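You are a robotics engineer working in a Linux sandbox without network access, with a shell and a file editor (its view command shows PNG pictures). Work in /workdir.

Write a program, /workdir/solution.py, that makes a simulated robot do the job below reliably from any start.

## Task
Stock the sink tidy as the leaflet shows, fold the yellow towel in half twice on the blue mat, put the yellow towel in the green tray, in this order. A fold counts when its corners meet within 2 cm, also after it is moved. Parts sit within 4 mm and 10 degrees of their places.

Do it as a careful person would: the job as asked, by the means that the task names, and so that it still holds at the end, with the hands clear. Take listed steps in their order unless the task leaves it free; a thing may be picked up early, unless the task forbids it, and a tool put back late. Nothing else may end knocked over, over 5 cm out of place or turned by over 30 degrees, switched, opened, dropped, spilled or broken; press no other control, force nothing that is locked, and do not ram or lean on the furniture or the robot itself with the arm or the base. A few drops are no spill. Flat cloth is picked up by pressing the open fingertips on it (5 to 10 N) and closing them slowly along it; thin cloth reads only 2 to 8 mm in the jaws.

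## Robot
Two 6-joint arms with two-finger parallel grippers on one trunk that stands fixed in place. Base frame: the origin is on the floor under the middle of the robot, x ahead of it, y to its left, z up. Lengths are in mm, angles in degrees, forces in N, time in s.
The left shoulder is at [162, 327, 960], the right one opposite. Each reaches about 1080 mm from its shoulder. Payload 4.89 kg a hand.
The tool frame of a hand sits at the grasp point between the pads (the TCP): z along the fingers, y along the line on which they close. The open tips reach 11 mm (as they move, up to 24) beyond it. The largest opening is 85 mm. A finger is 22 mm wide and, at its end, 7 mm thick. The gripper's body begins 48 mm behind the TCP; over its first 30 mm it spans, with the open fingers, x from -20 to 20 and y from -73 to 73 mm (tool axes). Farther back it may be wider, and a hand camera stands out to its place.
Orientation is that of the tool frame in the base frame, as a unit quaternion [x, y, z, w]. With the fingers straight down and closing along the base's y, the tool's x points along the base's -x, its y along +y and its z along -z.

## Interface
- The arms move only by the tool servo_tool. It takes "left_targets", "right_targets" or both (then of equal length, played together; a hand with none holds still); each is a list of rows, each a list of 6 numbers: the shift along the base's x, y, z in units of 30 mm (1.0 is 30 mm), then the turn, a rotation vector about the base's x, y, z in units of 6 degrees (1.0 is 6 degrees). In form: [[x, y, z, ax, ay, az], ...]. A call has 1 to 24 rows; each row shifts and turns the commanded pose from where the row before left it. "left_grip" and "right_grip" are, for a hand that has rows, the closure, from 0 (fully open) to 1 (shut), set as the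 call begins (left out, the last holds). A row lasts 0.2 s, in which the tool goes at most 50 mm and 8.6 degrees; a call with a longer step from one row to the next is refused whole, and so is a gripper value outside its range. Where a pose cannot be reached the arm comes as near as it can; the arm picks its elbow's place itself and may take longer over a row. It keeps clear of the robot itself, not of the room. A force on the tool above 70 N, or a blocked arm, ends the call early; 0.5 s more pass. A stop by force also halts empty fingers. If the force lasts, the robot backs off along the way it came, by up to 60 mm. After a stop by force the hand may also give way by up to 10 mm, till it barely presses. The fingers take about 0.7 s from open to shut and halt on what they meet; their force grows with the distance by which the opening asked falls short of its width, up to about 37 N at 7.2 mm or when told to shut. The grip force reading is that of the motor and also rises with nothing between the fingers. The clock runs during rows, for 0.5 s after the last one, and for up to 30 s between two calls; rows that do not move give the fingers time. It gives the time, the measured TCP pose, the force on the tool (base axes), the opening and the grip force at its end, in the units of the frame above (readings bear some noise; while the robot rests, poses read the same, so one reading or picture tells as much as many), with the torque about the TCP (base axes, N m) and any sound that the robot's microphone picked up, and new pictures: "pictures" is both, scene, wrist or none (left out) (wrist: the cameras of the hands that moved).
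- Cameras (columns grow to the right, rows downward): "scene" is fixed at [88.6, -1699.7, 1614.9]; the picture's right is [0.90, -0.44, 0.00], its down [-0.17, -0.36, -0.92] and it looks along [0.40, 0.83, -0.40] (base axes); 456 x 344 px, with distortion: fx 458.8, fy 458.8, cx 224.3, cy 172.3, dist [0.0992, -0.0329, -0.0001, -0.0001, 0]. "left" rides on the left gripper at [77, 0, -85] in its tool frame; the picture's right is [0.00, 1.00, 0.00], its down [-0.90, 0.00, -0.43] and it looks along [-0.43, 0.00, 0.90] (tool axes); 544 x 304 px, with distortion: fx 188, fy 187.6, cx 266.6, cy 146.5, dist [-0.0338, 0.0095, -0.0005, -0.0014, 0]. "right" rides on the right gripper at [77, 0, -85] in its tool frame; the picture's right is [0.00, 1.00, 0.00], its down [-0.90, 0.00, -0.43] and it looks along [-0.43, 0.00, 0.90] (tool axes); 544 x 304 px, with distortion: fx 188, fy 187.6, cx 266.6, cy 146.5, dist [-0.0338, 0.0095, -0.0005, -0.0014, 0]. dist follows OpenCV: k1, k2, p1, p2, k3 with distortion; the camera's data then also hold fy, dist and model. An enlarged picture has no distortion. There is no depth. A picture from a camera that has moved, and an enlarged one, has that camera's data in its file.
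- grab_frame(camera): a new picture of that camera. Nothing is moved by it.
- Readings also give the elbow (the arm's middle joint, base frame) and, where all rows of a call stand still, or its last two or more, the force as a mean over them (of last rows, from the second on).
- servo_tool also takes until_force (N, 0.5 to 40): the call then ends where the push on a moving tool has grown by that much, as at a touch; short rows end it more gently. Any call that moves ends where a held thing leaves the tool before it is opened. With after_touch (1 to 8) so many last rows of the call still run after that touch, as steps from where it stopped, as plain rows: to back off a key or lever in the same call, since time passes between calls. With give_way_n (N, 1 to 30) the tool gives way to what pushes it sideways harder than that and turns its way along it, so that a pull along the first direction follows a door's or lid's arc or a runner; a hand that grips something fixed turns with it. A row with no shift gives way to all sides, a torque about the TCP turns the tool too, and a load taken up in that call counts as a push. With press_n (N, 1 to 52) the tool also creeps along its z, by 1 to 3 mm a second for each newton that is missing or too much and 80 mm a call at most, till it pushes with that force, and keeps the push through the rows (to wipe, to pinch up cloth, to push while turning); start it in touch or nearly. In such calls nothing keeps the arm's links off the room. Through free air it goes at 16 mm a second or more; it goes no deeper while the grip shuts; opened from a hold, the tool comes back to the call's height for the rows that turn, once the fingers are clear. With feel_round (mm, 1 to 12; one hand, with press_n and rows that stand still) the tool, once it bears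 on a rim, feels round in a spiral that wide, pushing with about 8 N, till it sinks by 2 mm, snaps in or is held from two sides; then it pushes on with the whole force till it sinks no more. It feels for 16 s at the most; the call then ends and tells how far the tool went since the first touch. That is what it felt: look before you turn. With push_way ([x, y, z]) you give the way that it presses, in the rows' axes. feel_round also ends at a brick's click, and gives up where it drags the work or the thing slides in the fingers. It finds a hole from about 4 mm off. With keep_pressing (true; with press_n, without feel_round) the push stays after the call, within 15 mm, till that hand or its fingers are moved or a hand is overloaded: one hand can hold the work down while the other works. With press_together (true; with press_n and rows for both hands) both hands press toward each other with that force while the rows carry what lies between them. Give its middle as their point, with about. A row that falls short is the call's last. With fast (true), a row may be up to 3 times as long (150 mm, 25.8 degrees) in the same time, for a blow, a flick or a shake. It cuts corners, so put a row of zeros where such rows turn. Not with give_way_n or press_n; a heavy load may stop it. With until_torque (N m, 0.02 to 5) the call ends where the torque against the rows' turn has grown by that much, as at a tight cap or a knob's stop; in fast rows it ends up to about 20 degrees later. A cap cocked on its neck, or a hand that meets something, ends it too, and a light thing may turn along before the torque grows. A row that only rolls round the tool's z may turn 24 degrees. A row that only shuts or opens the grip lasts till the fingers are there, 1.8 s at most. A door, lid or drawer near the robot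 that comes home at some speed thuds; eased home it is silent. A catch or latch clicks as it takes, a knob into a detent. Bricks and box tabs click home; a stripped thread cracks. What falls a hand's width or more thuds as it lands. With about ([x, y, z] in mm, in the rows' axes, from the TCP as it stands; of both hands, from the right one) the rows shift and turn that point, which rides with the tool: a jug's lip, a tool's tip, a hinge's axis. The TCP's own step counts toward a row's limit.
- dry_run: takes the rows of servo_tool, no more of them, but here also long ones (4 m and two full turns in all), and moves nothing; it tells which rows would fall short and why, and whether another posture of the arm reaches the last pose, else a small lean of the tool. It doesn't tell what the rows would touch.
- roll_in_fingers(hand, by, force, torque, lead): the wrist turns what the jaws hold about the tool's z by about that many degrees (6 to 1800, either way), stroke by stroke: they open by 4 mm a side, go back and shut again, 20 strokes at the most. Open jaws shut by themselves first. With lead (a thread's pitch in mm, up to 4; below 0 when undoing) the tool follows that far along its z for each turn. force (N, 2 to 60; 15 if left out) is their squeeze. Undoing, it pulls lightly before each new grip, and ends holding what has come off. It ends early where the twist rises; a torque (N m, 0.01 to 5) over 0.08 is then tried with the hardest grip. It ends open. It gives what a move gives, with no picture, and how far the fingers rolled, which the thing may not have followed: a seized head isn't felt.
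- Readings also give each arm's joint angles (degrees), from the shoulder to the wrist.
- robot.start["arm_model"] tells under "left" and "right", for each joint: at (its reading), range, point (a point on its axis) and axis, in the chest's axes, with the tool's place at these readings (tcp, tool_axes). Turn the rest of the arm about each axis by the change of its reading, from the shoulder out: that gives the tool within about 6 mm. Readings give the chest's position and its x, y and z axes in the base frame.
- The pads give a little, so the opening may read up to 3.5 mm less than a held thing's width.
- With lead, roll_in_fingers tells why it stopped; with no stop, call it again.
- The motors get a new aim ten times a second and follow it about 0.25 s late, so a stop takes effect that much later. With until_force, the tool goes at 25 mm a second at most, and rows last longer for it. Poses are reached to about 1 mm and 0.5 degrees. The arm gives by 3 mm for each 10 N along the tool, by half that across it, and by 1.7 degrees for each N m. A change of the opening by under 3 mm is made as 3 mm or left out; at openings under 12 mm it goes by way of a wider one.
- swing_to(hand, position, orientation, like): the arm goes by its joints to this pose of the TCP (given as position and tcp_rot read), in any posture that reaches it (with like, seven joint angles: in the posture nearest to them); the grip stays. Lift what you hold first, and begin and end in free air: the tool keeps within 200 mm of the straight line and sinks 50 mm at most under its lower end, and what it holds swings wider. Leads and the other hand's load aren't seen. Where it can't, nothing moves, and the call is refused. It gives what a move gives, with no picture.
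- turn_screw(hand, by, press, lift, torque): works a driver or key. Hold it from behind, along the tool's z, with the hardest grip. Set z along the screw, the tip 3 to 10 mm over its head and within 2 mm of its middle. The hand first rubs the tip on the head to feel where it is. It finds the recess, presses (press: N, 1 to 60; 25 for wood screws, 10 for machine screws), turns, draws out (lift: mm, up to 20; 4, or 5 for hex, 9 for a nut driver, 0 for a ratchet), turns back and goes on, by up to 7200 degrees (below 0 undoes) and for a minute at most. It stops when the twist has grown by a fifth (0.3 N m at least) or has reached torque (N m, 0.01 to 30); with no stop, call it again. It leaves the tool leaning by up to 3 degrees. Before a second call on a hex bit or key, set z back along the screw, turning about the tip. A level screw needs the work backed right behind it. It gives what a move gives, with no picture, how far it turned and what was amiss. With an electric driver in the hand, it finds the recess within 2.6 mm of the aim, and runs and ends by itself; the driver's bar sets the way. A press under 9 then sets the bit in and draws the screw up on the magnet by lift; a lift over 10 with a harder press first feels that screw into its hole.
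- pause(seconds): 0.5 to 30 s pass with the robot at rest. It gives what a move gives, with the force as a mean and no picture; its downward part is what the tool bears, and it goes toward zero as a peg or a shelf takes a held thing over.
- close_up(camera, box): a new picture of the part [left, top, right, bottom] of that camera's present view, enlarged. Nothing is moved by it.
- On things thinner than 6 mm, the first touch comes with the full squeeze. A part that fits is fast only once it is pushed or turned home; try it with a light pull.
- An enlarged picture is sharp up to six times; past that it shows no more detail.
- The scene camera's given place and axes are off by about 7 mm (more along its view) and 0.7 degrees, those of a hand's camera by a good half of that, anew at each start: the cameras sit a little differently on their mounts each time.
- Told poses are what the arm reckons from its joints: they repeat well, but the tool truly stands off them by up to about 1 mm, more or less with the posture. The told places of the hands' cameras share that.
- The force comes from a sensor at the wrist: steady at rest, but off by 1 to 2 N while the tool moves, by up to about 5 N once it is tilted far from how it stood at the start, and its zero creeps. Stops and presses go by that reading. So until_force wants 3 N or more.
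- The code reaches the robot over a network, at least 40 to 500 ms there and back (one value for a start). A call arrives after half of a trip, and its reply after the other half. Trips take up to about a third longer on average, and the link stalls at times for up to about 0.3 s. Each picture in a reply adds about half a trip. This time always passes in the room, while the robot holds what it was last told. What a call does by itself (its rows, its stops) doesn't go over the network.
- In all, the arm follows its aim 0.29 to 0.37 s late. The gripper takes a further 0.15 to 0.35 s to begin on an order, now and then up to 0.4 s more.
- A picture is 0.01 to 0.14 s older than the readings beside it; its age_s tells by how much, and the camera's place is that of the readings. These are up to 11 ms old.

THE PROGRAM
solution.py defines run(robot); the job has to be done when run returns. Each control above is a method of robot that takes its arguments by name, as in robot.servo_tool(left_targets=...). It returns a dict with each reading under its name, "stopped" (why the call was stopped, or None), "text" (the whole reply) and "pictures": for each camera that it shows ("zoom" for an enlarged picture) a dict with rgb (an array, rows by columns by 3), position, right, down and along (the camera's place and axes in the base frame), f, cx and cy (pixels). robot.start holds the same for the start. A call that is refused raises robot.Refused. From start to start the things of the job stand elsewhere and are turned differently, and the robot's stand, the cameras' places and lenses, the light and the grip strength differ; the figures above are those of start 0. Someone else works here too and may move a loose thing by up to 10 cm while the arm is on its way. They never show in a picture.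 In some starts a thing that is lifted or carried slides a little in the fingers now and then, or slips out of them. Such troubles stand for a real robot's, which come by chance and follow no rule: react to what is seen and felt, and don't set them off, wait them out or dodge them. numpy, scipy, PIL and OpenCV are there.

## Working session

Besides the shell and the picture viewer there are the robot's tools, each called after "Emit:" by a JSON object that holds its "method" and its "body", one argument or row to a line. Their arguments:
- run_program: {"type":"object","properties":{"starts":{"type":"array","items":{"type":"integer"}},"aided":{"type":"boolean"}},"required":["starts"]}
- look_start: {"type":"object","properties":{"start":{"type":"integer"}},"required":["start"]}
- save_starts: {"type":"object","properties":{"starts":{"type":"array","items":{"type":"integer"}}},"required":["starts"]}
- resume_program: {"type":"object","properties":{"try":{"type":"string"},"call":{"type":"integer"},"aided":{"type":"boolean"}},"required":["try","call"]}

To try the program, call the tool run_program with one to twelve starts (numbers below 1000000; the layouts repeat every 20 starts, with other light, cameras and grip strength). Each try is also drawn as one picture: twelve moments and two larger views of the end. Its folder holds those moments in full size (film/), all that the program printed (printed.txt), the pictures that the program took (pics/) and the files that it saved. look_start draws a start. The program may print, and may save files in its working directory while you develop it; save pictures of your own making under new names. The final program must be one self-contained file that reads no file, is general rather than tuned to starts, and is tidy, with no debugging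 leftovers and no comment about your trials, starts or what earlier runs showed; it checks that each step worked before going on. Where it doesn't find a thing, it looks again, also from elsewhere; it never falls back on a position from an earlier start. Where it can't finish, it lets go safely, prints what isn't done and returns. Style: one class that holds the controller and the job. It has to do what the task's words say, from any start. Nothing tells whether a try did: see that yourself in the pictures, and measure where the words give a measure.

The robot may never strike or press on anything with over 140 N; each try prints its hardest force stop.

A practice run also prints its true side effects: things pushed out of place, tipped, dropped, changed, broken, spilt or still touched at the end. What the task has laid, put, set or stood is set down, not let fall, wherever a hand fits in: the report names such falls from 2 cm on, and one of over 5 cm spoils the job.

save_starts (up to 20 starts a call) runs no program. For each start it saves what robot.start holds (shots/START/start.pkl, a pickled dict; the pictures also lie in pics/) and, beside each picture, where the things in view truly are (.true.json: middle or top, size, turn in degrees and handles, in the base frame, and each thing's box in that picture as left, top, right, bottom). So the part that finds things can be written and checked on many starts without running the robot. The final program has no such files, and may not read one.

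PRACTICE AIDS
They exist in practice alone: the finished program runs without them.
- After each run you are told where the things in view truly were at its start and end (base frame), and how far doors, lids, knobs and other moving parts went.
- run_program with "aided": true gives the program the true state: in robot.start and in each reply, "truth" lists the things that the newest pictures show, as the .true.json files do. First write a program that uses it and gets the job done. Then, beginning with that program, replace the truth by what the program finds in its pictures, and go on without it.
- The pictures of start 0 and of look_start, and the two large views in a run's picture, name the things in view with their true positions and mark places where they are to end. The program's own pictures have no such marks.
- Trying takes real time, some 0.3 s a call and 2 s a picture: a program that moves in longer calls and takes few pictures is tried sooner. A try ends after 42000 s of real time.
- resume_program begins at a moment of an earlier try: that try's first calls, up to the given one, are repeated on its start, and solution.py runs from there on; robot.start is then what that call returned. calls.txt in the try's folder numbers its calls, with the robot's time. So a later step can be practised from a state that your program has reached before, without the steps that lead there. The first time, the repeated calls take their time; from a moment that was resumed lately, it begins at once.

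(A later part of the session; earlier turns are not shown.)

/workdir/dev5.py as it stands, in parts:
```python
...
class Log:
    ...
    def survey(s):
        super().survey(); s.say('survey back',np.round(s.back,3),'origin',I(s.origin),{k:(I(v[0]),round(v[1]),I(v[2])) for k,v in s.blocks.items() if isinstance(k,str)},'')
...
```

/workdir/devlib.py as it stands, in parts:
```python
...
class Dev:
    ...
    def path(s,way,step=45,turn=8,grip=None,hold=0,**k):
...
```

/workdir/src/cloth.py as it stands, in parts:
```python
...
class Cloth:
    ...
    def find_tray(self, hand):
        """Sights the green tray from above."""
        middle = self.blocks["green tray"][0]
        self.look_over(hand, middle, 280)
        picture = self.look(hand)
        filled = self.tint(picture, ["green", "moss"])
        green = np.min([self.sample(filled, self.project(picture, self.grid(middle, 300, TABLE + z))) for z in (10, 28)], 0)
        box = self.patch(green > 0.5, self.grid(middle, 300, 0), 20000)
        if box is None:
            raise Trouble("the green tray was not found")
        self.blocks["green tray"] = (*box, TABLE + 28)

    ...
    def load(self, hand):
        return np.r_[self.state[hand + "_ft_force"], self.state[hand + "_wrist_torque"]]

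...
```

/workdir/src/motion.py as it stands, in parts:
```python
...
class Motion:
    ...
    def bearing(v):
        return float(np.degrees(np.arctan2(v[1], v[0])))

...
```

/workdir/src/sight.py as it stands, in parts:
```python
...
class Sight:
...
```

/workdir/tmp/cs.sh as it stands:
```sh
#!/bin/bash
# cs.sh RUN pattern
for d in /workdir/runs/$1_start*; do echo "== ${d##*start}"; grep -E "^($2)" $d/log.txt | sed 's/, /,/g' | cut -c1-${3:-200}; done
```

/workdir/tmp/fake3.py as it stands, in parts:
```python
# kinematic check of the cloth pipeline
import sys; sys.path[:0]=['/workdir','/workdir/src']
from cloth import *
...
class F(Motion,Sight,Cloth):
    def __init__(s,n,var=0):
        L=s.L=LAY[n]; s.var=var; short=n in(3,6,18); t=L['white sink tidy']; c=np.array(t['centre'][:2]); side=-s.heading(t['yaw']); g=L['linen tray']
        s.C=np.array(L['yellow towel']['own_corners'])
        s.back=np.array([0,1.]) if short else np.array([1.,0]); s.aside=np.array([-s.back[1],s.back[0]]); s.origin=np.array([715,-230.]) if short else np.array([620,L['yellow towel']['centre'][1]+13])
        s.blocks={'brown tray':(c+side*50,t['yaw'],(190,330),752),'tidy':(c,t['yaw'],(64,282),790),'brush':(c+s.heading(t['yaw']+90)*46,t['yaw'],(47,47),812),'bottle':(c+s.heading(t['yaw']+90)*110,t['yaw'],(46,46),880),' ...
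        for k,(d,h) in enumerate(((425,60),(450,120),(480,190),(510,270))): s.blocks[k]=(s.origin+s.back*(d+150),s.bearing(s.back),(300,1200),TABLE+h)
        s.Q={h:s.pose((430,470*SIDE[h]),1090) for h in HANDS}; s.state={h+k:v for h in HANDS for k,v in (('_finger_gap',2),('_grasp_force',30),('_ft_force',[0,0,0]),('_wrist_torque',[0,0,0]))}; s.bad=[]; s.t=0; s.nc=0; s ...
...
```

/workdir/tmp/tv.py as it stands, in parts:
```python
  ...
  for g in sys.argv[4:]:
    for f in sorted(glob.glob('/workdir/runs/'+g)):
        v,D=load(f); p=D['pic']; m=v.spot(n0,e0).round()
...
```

View /workdir/tmp/m.png

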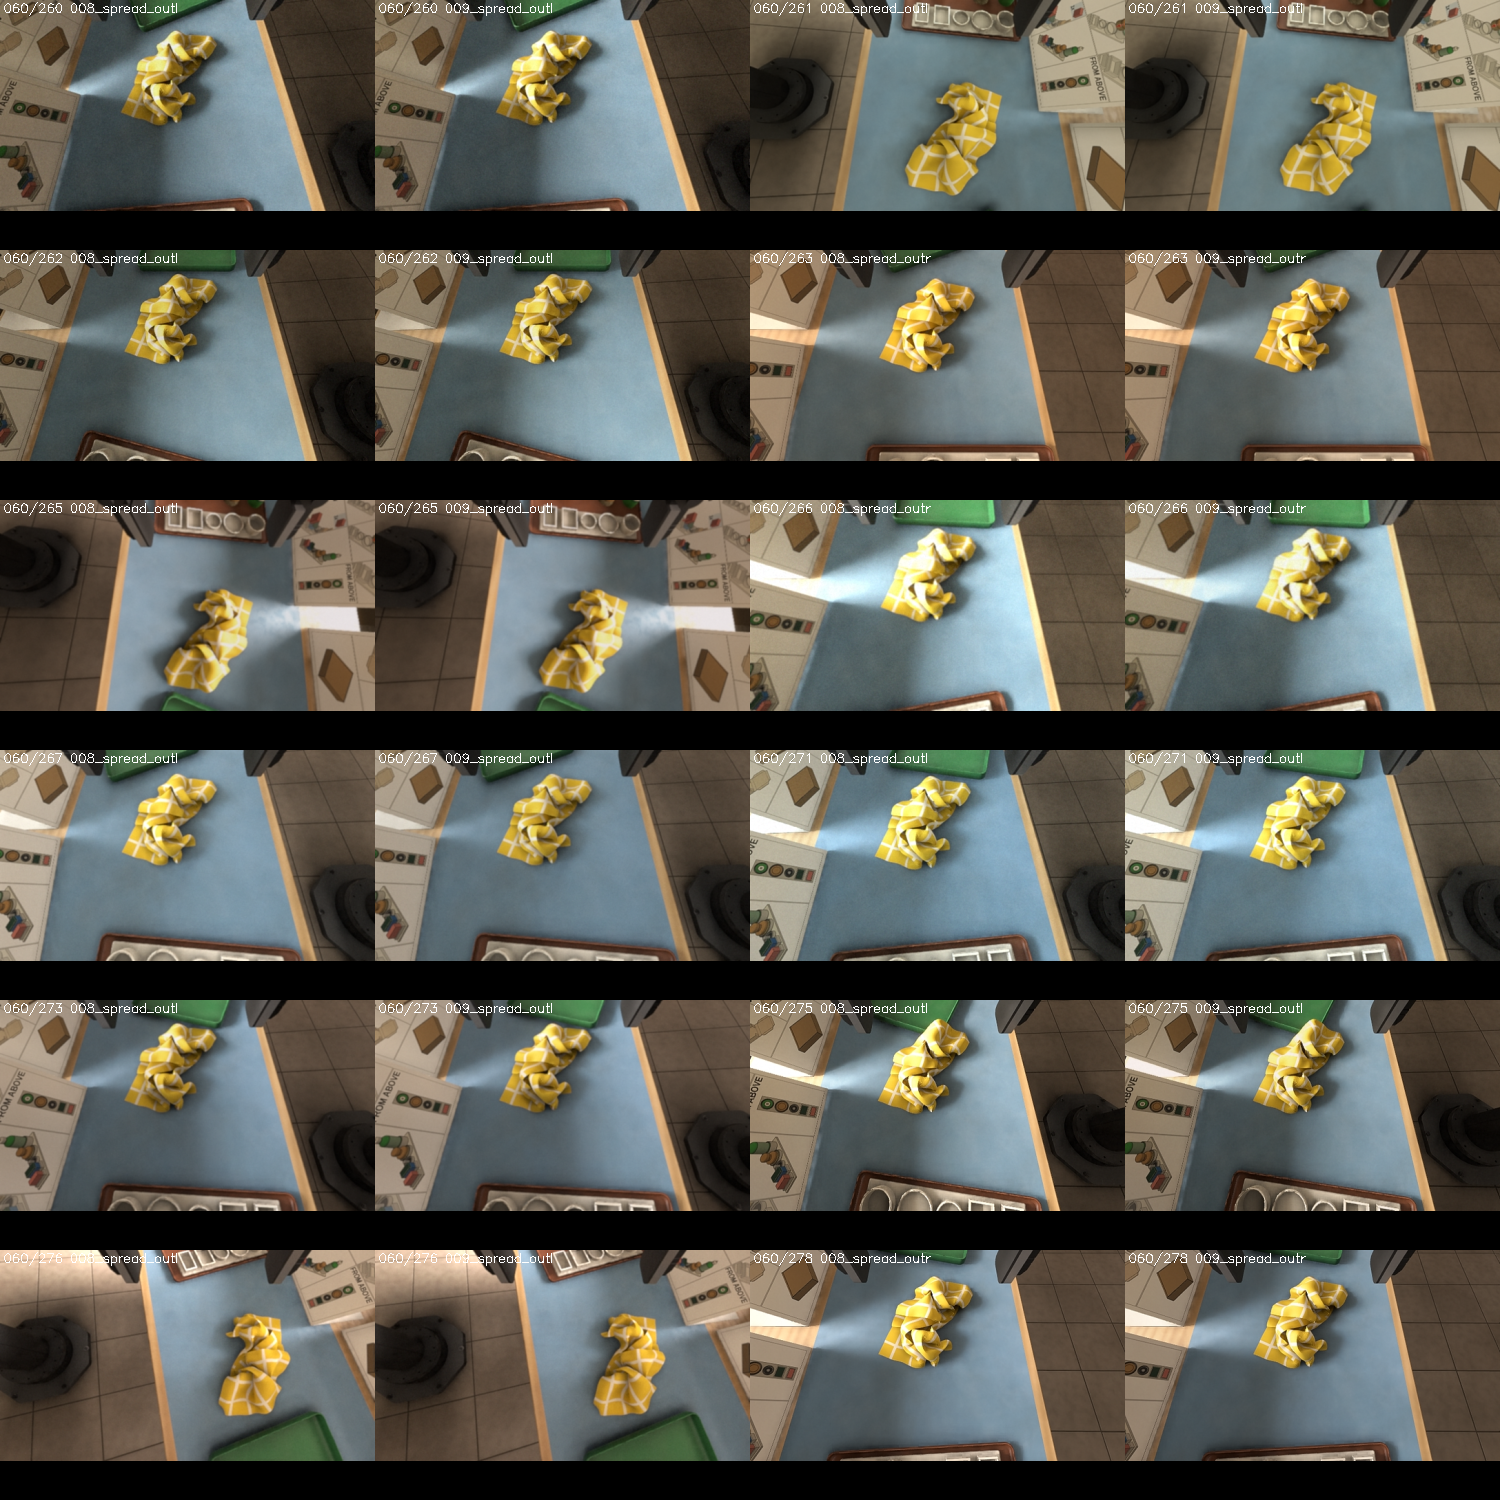

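```bash
cd /workdir && python3 tmp/tv.py 4 185 170,0 '060_start2*/01[3-5]_find_quad?.pkl' '060_start26[126]/02[2-9]_find_quad?.pkl' && tmp/cs.sh 060 'SHEET|PEEK taut|TAUT' 170 | head -90
```

```text
== 260
SHEET spread_out [[169,30,2],[333,41,1],[299,-47,26],[128,-128,0]] 0.25 d12,d03 98 163 spread 266 t 14.1 call 14
PEEK taut [[272,165,413],[275,-127,414],[277,-69,32],[298,192,83]] 0.08
TAUT 284 [-1.6,1.3] [(0,[5,-1,3]),(1,[7,0,2])]
SHEET find_quad [[90,146,2],[80,-145,5],[276,-109,0],[221,174,13]] 0.62 d12,d03 199 134 spread 349 t 64.9 call 39
== 261
SHEET spread_out [[161,6,2],[325,17,1],[291,-71,26],[119,-151,0]] 0.25 d12,d03 98 163 spread 266 t 15.7 call 14
PEEK taut [[267,160,415],[275,-129,416],[273,-68,35],[280,185,95]] 0.07
TAUT 274 [-1.4,2.7] [(0,[10,-1,-2]),(1,[10,-1,0])]
SHEET find_quad [[86,146,13],[67,-143,7],[276,-121,0],[184,132,13]] 0.54 d12,d03 210 99 spread 328 t 72.7 call 40
SHEET find_quad [[47,139,0],[59,-155,9],[115,-150,9],[82,78,24]] 0.47 d12,d03 56 74 spread 297 t 187.7 call 106
SHEET find_quad [[-14,107,0],[70,-175,8],[124,-157,9],[35,56,23]] 0.45 d12,d03 57 74 spread 298 t 202.7 call 113
SHEET find_quad [[-27,98,0],[73,-178,9],[126,-156,9],[25,51,23]] 0.45 d12,d03 57 74 spread 296 t 216.0 call 120
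SHEET find_quad [[-29,97,0],[74,-178,9],[127,-156,9],[23,50,23]] 0.45 d12,d03 57 74 spread 297 t 228.9 call 127
SHEET find_quad [[-38,91,-1],[77,-179,9],[129,-155,9],[17,47,23]] 0.45 d12,d03 57 74 spread 297 t 241.7 call 134
== 262
SHEET spread_out [[167,5,2],[331,16,1],[296,-73,26],[126,-152,0]] 0.25 d12,d03 99 162 spread 265 t 15.2 call 14
PEEK taut [[270,167,415],[276,-127,412],[260,-61,33],[313,101,91]] 0.09
TAUT 279 [-1.9,2.2] [(0,[8,0,0]),(1,[10,0,4])]
SHEET find_quad [[92,150,2],[88,-141,0],[264,-110,0],[219,175,12]] 0.6 d12,d03 179 130 spread 342 t 76.2 call 44
SHEET find_quad [[54,148,0],[55,-145,5],[60,-150,16],[54,135,2]] 0.51 d12,d03 13 13 spread 298 t 145.7 call 81
SHEET find_quad [[-47,73,-8],[72,-194,5],[79,-196,18],[-42,61,-4]] 0.51 d12,d03 15 14 spread 298 t 160.6 call 88
SHEET find_quad [[-52,69,-16],[75,-194,5],[81,-196,16],[-47,57,-11]] 0.52 d12,d03 13 14 spread 298 t 173.0 call 95
SHEET find_quad [[-52,69,-17],[75,-193,5],[81,-196,15],[-48,57,-11]] 0.52 d12,d03 12 14 spread 298 t 184.8 call 102
SHEET find_quad [[72,-187,9],[77,-195,0],[79,-200,2],[71,-189,8]] 0.27 d12,d03 6 2 spread 16 t 243.2 call 130
SHEET find_quad [[73,-209,9],[83,-212,0],[87,-214,2],[74,-211,8]] 0.27 d12,d03 5 2 spread 16 t 258.3 call 137
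SHEET find_quad [[221,-420,27],[199,-421,13],[233,-422,20],[226,-419,24]] 0.25 d12,d03 35 6 spread 35 t 292.8 call 152
== 263
SHEET spread_out [[163,9,2],[327,20,1],[293,-69,26],[121,-148,0]] 0.25 d12,d03 98 163 spread 266 t 13.4 call 14
PEEK taut [[244,167,422],[250,-125,417],[238,-77,38],[328,137,92]] 0.09
TAUT 280 [1.9,-1.8] [(1,[-5,0,2]),(0,[9,0,-3])]
SHEET find_quad [[128,141,1],[73,-141,8],[229,-113,0],[198,168,15]] 0.56 d12,d03 159 76 spread 334 t 62.5 call 39
== 265
SHEET spread_out [[164,1,2],[328,12,1],[293,-76,26],[121,-156,0]] 0.25 d12,d03 98 163 spread 266 t 14.8 call 14
PEEK taut [[273,155,413],[293,-116,419],[251,-68,37],[333,147,95]] 0.11
TAUT 270 [-1.9,2.8] [(0,[7,0,2]),(1,[-3,-18,3])]
SHEET find_quad [[101,143,2],[79,-132,2],[261,-102,0],[194,170,18]] 0.57 d12,d03 184 98 spread 323 t 63.6 call 39
== 266
SHEET spread_out [[167,16,2],[331,26,1],[296,-62,26],[124,-141,0]] 0.25 d12,d03 98 163 spread 266 t 13.6 call 14
PEEK taut [[243,167,424],[250,-126,417],[269,-74,37],[231,175,95]] 0.09
TAUT 279 [2.6,-2.7] [(1,[-7,0,3]),(0,[10,0,-5])]
SHEET find_quad [[103,148,2],[79,-142,0],[253,-109,0],[173,141,0]] 0.56 d12,d03 177 70 spread 298 t 63.0 call 39
SHEET find_quad [[55,181,0],[38,-108,9],[83,-123,4],[90,140,15]] 0.47 d12,d03 48 56 spread 305 t 110.9 call 66
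SHEET find_quad [[16,164,0],[43,-127,9],[91,-134,4],[56,125,14]] 0.41 d12,d03 49 58 spread 307 t 124.7 call 73
SHEET find_quad [[-46,124,-6],[58,-148,10],[105,-143,4],[2,98,14]] 0.41 d12,d03 48 58 spread 307 t 137.0 call 80
SHEET find_quad [[-33,86,-73],[71,-152,10],[116,-136,4],[-62,73,-33]] 0.38 d12,d03 48 51 spread 278 t 148.8 call 87
== 267
SHEET spread_out [[167,2,2],[331,13,1],[296,-76,26],[125,-155,0]] 0.25 d12,d03 99 162 spread 265 t 15.6 call 14
PEEK taut [[273,166,413],[275,-127,414],[264,-64,35],[318,118,88]] 0.09
TAUT 283 [-1.7,2.4] [(0,[4,0,3]),(1,[8,0,2])]
SHEET find_quad [[88,143,1],[71,-144,3],[265,-104,0],[208,162,22]] 0.57 d12,d03 198 123 spread 335 t 68.4 call 40
== 271
SHEET spread_out [[165,14,2],[329,24,1],[294,-64,26],[122,-144,0]] 0.25 d12,d03 98 163 spread 266 t 15.5 call 14
PEEK taut [[274,165,414],[277,-126,411],[265,-62,32],[279,182,85]] 0.09
TAUT 283 [-2.2,1.6] [(0,[3,0,2]),(1,[8,-1,5])]
SHEET find_quad [[64,138,1],[73,-145,7],[261,-94,0],[188,172,10]] 0.55 d12,d03 195 129 spread 337 t 72.7 call 40
== 273
SHEET spread_out [[165,-1,2],[329,9,1],[294,-79,26],[122,-158,0]] 0.25 d12,d03 98 163 spread 266 t 13.0 call 14
PEEK taut [[268,168,415],[274,-125,420],[261,-54,36],[325,132,94]] 0.1
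TAUT 280 [-1.9,2.4] [(0,[10,0,-1]),(1,[5,0,-3])]
SHEET find_quad [[79,155,0],[79,-134,0],[254,-89,0],[208,134,2]] 0.52 d12,d03 181 131 spread 300 t 67.6 call 41
== 275
SHEET spread_out [[167,-4,2],[331,6,1],[300,-86,21],[125,-160,0]] 0.25 d12,d03 99 162 spread 265 t 15.0 call 14
== 276
SHEET spread_out [[288,25,2],[447,64,1],[429,-29,26],[274,-136,0]] 0.25 d12,d03 99 162 spread 265 t 17.4 call 14
PEEK taut [[271,174,415],[273,-122,415],[270,-72,35],[327,144,81]] 0.08
TAUT 288 [-1.8,0.6] [(0,[7,0,1]),(1,[3,0,2])]
== 278
SHEET spread_out [[164,5,2],[328,15,1],[293,-73,26],[121,-152,0]] 0.25 d12,d03 98 163 spread 266 t 12.5 call 14
PEEK taut [[243,165,427],[250,-126,418],[240,-75,38],[314,131,91]] 0.09
TAUT 278 [1.5,-1.4] [(1,[-7,0,1]),(0,[9,0,-8])]
SHEET find_quad [[128,140,1],[77,-141,2],[240,-106,0],[188,175,13]] 0.55 d12,d03 167 70 spread 335 t 58.5 call 39
SHEET find_quad [[59,151,0],[53,-144,8],[56,-151,13],[55,135,1]] 0.5 d12,d03 9 17 spread 302 t 105.5 call 67
SHEET find_quad [[42,144,0],[55,-152,9],[58,-159,13],[41,128,2]] 0.39 d12,d03 9 16 spread 304 t 118.6 call 74
SHEET find_quad [[-52,94,-7],[77,-171,9],[83,-176,13],[-46,81,-2]] 0.42 d12,d03 9 15 spread 303 t 130.9 call 81
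SHEET find_quad [[57,-94,15],[46,-141,6],[49,-148,7],[72,-101,15]] 0.23 d12,d03 8 17 spread 55 t 193.1 call 113
SHEET find_quad [[-40,-78,16],[-50,-124,-16],[-51,-131,-12],[-26,-87,16]] 0.21 d12,d03 8 17 spread 61 t 206.1 call 120
SHEET find_quad [[-47,-75,13],[-49,-122,-27],[-54,-129,-21],[-34,-85,15]] 0.21 d12,d03 10 17 spread 64 t 216.5 call 127
SHEET find_quad [[143,-354,19],[117,-415,14],[124,-421,16],[161,-369,17]] 0.22 d12,d03 9 24 spread 69 t 246.0 call 142
```

View /workdir/tmp/m.png

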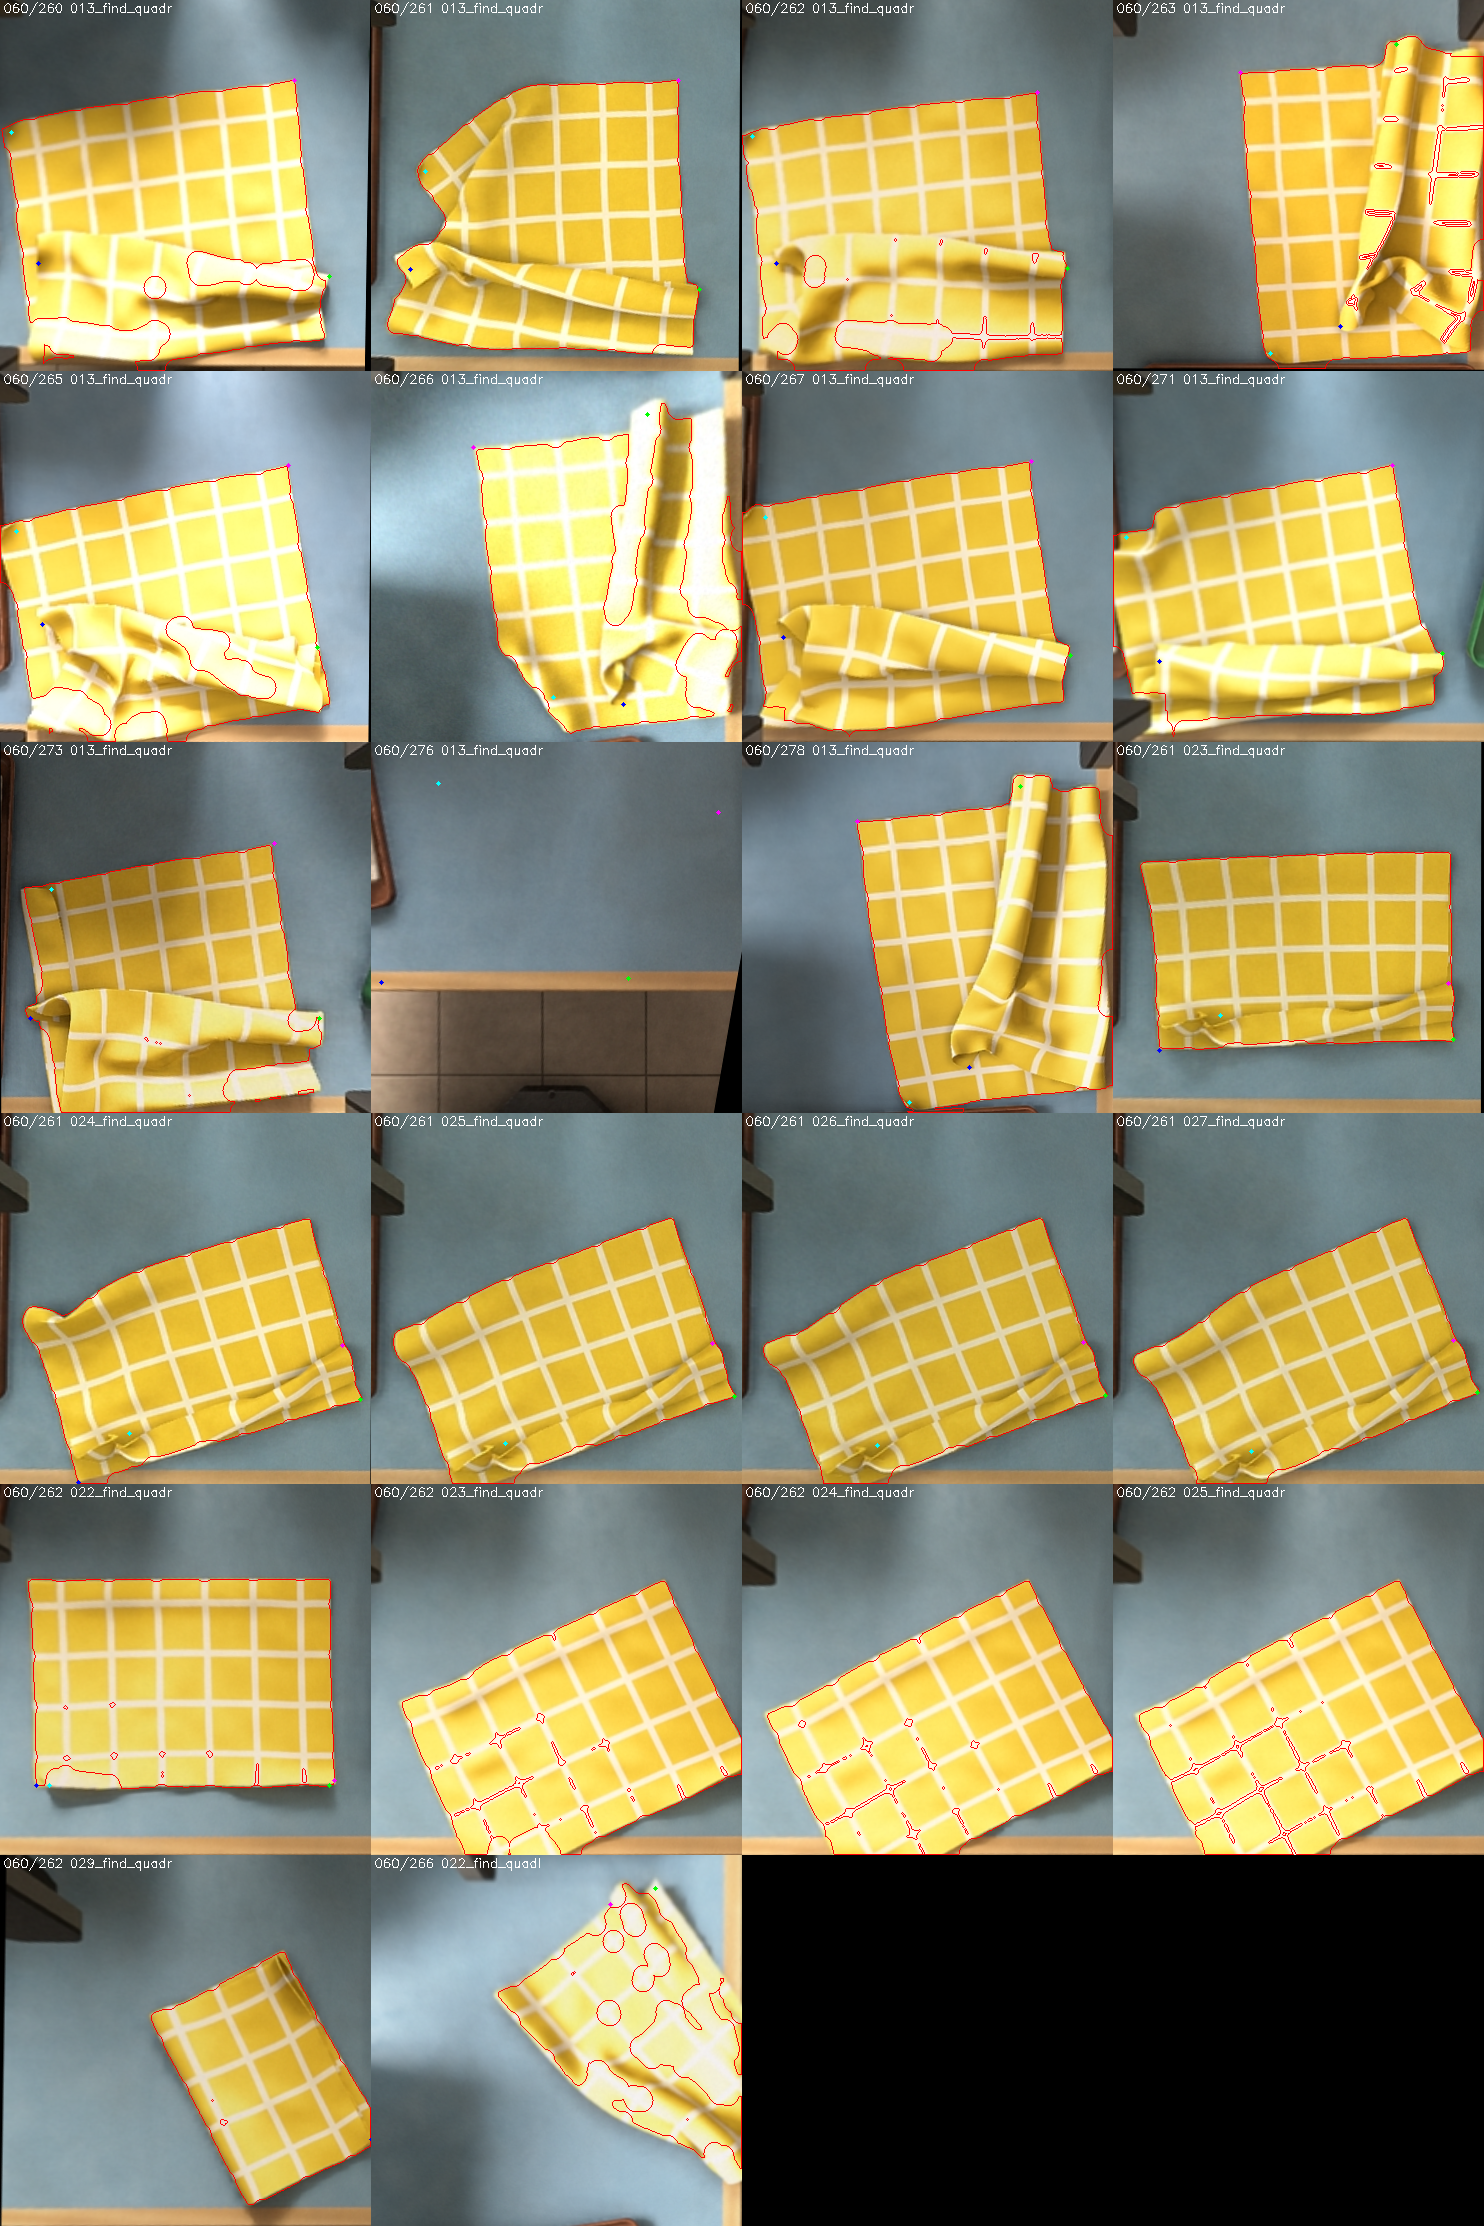

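```bash
cd /workdir && cat > tmp/sv.py <<'EOF'
# replays survey offline from saved pictures
import sys; sys.path[:0]=['/workdir','/workdir/src']
from cloth import *
import glob,pickle
class V(Motion,Sight,Cloth):
    def move(s,*a,**k): pass
    def where(s,h): return np.zeros(6)
    def calibrate(s,h): pass
    def look(s,h): 
        p=dict(pickle.load(open(s.F.pop(0),'rb'))['pic']); p.pop('shares',None); return p
    def patch(s,mask,grid,least,**k):
        if least==1500: s.M=mask
        return Sight.patch(mask,grid,least,**k)
T=[]
for g in sys.argv[1:]:
  for d in sorted(glob.glob('/workdir/runs/'+g)):
    v=V(); v.F=sorted(glob.glob(d+'/*_survey?.pkl')); v.blocks={}; v.gains={h:np.ones(3,np.float32) for h in HANDS}
    if not v.F: continue
    try: v.survey(); print(d[-12:],round(v.bearing(v.back),1),v.origin.round(),[np.round(v.blocks[k][0]).tolist() for k in('green tray','brown tray')])
    except Exception as e: print(d[-12:],repr(e))
    im=(v.M*255).astype(np.uint8)[::2,::2].copy(); cv2.putText(im,d[-3:],(3,12),0,.42,128,1); T.append(im)
T+=[0*T[0]]*(-len(T)%8); cv2.imwrite('/workdir/tmp/m.png',np.vstack([np.hstack(T[i:i+8]) for i in range(0,len(T),8)]))
EOF
python3 tmp/sv.py '060_*' '046_*' '036_*'; grep -l "slipped" runs/*/log.txt runs/*/printed.txt 2>/dev/null | head -20; cat tmp/fake3.py
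```

```text
060_start260 -0.0 [ 624. -168.] [[838.0, -461.0], [864.0, 154.0]]
060_start261 -0.2 [ 622. -166.] [[807.0, -461.0], [860.0, 162.0]]
060_start262 -0.0 [ 624. -164.] [[803.0, -418.0], [858.0, 181.0]]
060_start263 90.0 [ 724. -228.] [[1026.0, 18.0], [392.0, -70.0]]
060_start265 -0.3 [ 622. -266.] [[822.0, -539.0], [835.0, 68.0]]
060_start266 90.0 [ 716. -228.] [[972.0, -45.0], [374.0, 5.0]]
060_start267 -0.0 [ 624. -166.] [[930.0, -435.0], [800.0, 166.0]]
060_start271 -0.0 [ 624. -168.] [[796.0, -419.0], [827.0, 155.0]]
060_start273 -0.0 [ 620. -164.] [[800.0, -421.0], [802.0, 166.0]]
060_start275 -0.0 [620. -66.] [[882.0, -306.0], [810.0, 261.0]]
060_start276 -14.0 [560. -30.] [[816.0, -528.0], [832.0, 74.0]]
060_start278 90.0 [ 720. -228.] [[1028.0, 1.0], [378.0, -10.0]]
046_start240 0.3 [ 626. -165.] [[840.0, -458.0], [869.0, 163.0]]
046_start241 -0.0 [ 624. -164.] [[808.0, -458.0], [860.0, 164.0]]
046_start242 0.3 [ 617. -166.] [[798.0, -420.0], [850.0, 183.0]]
046_start244 -0.0 [ 624. -214.] [[856.0, -520.0], [822.0, 100.0]]
046_start245 -0.6 [ 620. -262.] [[820.0, -537.0], [844.0, 73.0]]
046_start247 -0.5 [ 619. -169.] [[920.0, -440.0], [803.0, 156.0]]
046_start248 -0.0 [ 624. -168.] [[803.0, -561.0], [786.0, 152.0]]
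046_start249 -0.0 [ 624. -118.] [[817.0, -487.0], [820.0, 228.0]]
046_start250 -0.0 [ 624. -216.] [[771.0, -583.0], [834.0, 119.0]]
046_start252 1.5 [ 607. -117.] [[908.0, -410.0], [782.0, 221.0]]
046_start254 -0.0 [620. -64.] [[861.0, -404.0], [861.0, 284.0]]
046_start256 0.3 [ 622. -267.] [[818.0, -533.0], [833.0, 77.0]]
036_start200 0.2 [ 622. -165.] [[840.0, -458.0], [866.0, 164.0]]
036_start201 -0.0 [ 624. -166.] [[808.0, -459.0], [858.0, 162.0]]
036_start202 -0.0 [ 620. -166.] [[799.0, -421.0], [856.0, 184.0]]
036_start203 90.2 [ 721. -230.] [[1026.0, 14.0], [392.0, -72.0]]
036_start204 0.6 [ 624. -216.] [[864.0, -520.0], [814.0, 104.0]]
036_start205 -0.0 [ 620. -264.] [[819.0, -537.0], [836.0, 74.0]]
036_start207 -0.0 [ 624. -164.] [[925.0, -433.0], [801.0, 162.0]]
036_start209 0.6 [ 621. -116.] [[822.0, -487.0], [819.0, 229.0]]
036_start211 -0.0 [ 624. -166.] [[795.0, -418.0], [828.0, 156.0]]
036_start215 -0.0 [620. -64.] [[880.0, -304.0], [812.0, 261.0]]
036_start216 -0.0 [ 624. -268.] [[818.0, -533.0], [836.0, 71.0]]
036_start218 90.0 [ 720. -228.] [[1022.0, 4.0], [377.0, -9.0]]
runs/035_start189/log.txt
runs/035_start195/log.txt
runs/036_start209/log.txt
runs/028_start146/printed.txt
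runs/035_start189/printed.txt
runs/035_start195/printed.txt
runs/036_start207/printed.txt
runs/036_start209/printed.txt
# kinematic check of the cloth pipeline
import sys; sys.path[:0]=['/workdir','/workdir/src']
from cloth import *
import pickle,os
LAY=pickle.load(open('/workdir/tmp/layouts.pkl','rb'))
I=lambda a: np.round(a).astype(int).tolist()
class F(Motion,Sight,Cloth):
    def __init__(s,n,var=0):
        L=s.L=LAY[n]; s.var=var; short=n in(3,6,18); t=L['white sink tidy']; c=np.array(t['centre'][:2]); side=-s.heading(t['yaw']); g=L['linen tray']
        s.C=np.array(L['yellow towel']['own_corners'])
        s.back=np.array([0,1.]) if short else np.array([1.,0]); s.aside=np.array([-s.back[1],s.back[0]]); s.origin=np.array([715,-230.]) if short else np.array([620,L['yellow towel']['centre'][1]+13])
        s.blocks={'brown tray':(c+side*50,t['yaw'],(190,330),752),'tidy':(c,t['yaw'],(64,282),790),'brush':(c+s.heading(t['yaw']+90)*46,t['yaw'],(47,47),812),'bottle':(c+s.heading(t['yaw']+90)*110,t['yaw'],(46,46),880),'green tray':(np.array(g['top'][:2]),g['yaw']+90,(272,207),768)}
        for k,(d,h) in enumerate(((425,60),(450,120),(480,190),(510,270))): s.blocks[k]=(s.origin+s.back*(d+150),s.bearing(s.back),(300,1200),TABLE+h)
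        s.Q={h:s.pose((430,470*SIDE[h]),1090) for h in HANDS}; s.state={h+k:v for h in HANDS for k,v in (('_finger_gap',2),('_grasp_force',30),('_ft_force',[0,0,0]),('_wrist_torque',[0,0,0]))}; s.bad=[]; s.t=0; s.nc=0; s.no=0; s.all=[]
    def where(s,h): return s.Q[h].copy()
    def servo(s,**k):
        s.t+=0.8+0.2*max(len(v) for v in k.values() if isinstance(v,list))
        for h in HANDS:
            if h+'_targets' in k:
                r=np.sum(k[h+'_targets'],0); s.Q[h]=s.Q[h]+[*(r[:3]*30+TIP*np.radians(6)*np.array([-r[4],r[3],0])),0,-r[4]*6,r[3]*6]
                s.state[h+'_ft_force']=[0,0,10*('press_n' in k)]
        return {'stopped':None}
    def move(s,ways,step=46,gap=None,rest=0,until_force=None,**k):
        if until_force: ways={h:[s.Q[h]+(w[0]-s.Q[h])*.55] for h,w in ways.items()}
        P=s.spread(ways,step); n=len(next(iter(P.values()))); g=gap if gap is not None else 30; s.t+=0.2*(n+rest)+0.6
        w=[(h[0],I([x.min() for x in s.room(h,P[h],g)])) for h in P]; ap=s.apart(*[P[h] if h in P else np.repeat(s.where(h)[None],n,0) for h in HANDS],g).min()
        f=sys._getframe(1); who=[]
        while f.f_code.co_name!='fold_towel': who.append(f.f_code.co_name); f=f.f_back
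        why=[]
        for h in P:
            B,R,_=s.arm(h,P[h],g); keep=s.blocks
            for k in keep:
                s.blocks={k:keep[k]}; d=(s.distance(B[:,:-10])-R[:-10]).min(0)
                if d.min()<3: why.append((h[0],k,int(d.argmin())))
            s.blocks=keep
        rec=('/'.join(who[::-1][-3:]),{h[0]:I(ways[h][-1]) for h in ways},[x[1] for x in w],round(ap),why); s.all.append(rec)
        if (min(min(x[1]) for x in w)<3 and not(who[0]=='scoop' and not why and w[0][1][1]>3)) or ap<5: s.bad.append(rec)
        for h in ways: s.Q[h]=np.array(ways[h][-1]); s.state[h+'_ft_force']=[0,0,0]
    def look(s,*a,**k): return None
    def calibrate(s,h): pass
    variant=dict(side=int(os.environ.get('S',1)),margin=18,swap=int(os.environ.get('W',0)),turn=int(os.environ.get('T',-45)),nest=6,cam=1,depth=20,short=4)
    def find_brink(s,p): pass
    def lies_at(s,*a): return False
    def look_down(s,*a): return None
    def find_corners(s,p,m,half):
        b=s.bearing(s.back); return [(1.7,np.r_[s.C[1,:2],b+161,b+249])]
    def tips_of(s,*a): return [(s.C[0,:2],s.bearing(s.back)+4,60)] if s.var==0 else []
    def shove(s,hand,point,shift):
        super().shove(hand,point,shift); c,n=s.heading(s.ang); s.P=(s.P-point)@np.array([[c,n],[-n,c]])+point+shift*0.85+s.aside*s.ang*0.8
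        s.P+=s.back*(-54-((s.P-s.origin)@s.back).min())
    def find_outline(s,hand,m,reach,z=0):
        s.no+=1; S=s.variant['side']
        box=lambda lo,hi,r,l: np.array([s.spot(*p) for p in ((lo,r),(lo,l),(hi,l),(hi,r))])
        if s.no in(1,7): s.P=box(0,200,0,140)
        if s.no==2: s.P=box(0,215+25*s.back[0],-145,145)
        if s.no==3: s.P=box(20,225,-147,147); s.ang=15*S
        if s.no==5:
            P=s.P; a,b=(P[0]+P[1])/2,(P[2]+P[3])/2; s.P=np.array([P[0],a,b,P[3]] if S>0 else [a,P[1],P[2],b]); s.ang=-15*S
        r=s.lines(s.P[[0,1,2,3,0]],pitch=1)[0]
        if s.no in(3,4,6): s.clear=getattr(s,'clear',[])+[round(s.distance(np.c_[r,np.full(len(r),742)]).min())]
        return r
    def unused(s,hand,m,reach,z=0):
        s.no+=1; S=s.variant['side']
        def box(lo,hi,r,l,ang=0,about=(0,0),sh=0):
            P=np.array([(a,b) for a in (lo,hi) for b in (r,l)],float)-about; c,n=s.heading(ang); P=P@np.array([[c,n],[-n,c]])+about+[sh,0]
            return np.array([s.spot(*p) for p in P])
        Q=sorted((0,-145*S))
        r=[box(0,1,0,1),box(0,215+25*s.back[0],-145,145),box(20,220,-145,145),box(20,220,-145,145,13*S,(20,-150*S)),box(20,220,*Q,13*S,(20,-150*S)),box(-50,150,*Q),box(0,1,0,1)][s.no-1]
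        if s.no in(3,4): s.clear=getattr(s,'clear',[])+[round(s.distance(np.c_[s.lines(r[[0,1,3,2,0]],pitch=10)[0],np.full(len(s.lines(r[[0,1,3,2,0]],pitch=10)[0]),742)]).min())]
        return r

    def find_end(s,hand,near,*a): return near,0

    def find_tip(s,hand,near,way,reach=40,chord=22):
        if chord==30: return s.tips_of()[0]
        d,a,f=[(110,-80,60),(160,-90,95),(70,-50,20),(150,-55,130)][s.var]
        return (s.spot(d,a),s.bearing(s.back)+f,90) if reach in(82,25) else (near,0,90)
    def find_tray(s,hand): s.look_over(hand,s.blocks['green tray'][0],280)
if __name__=='__main__':
  for a in sys.argv[1:]:
    n,var=map(int,(a+':0').split(':')[:2]); d=F(n,var); d.fold_towel()
    strip=np.array([[*d.spot(x,y),0] for x in range(0,301,25) for y in (-145,145)])
    if 1: print(a,'lane',I(d.spot(140)),'free',round(d.distance(strip).min()),'t',round(d.t),d.clear,round(d.plan_carry('right',-d.variant['side'])[0]))
    for b in (d.all if a.endswith(':v') else d.bad): print('    ',*b)
```

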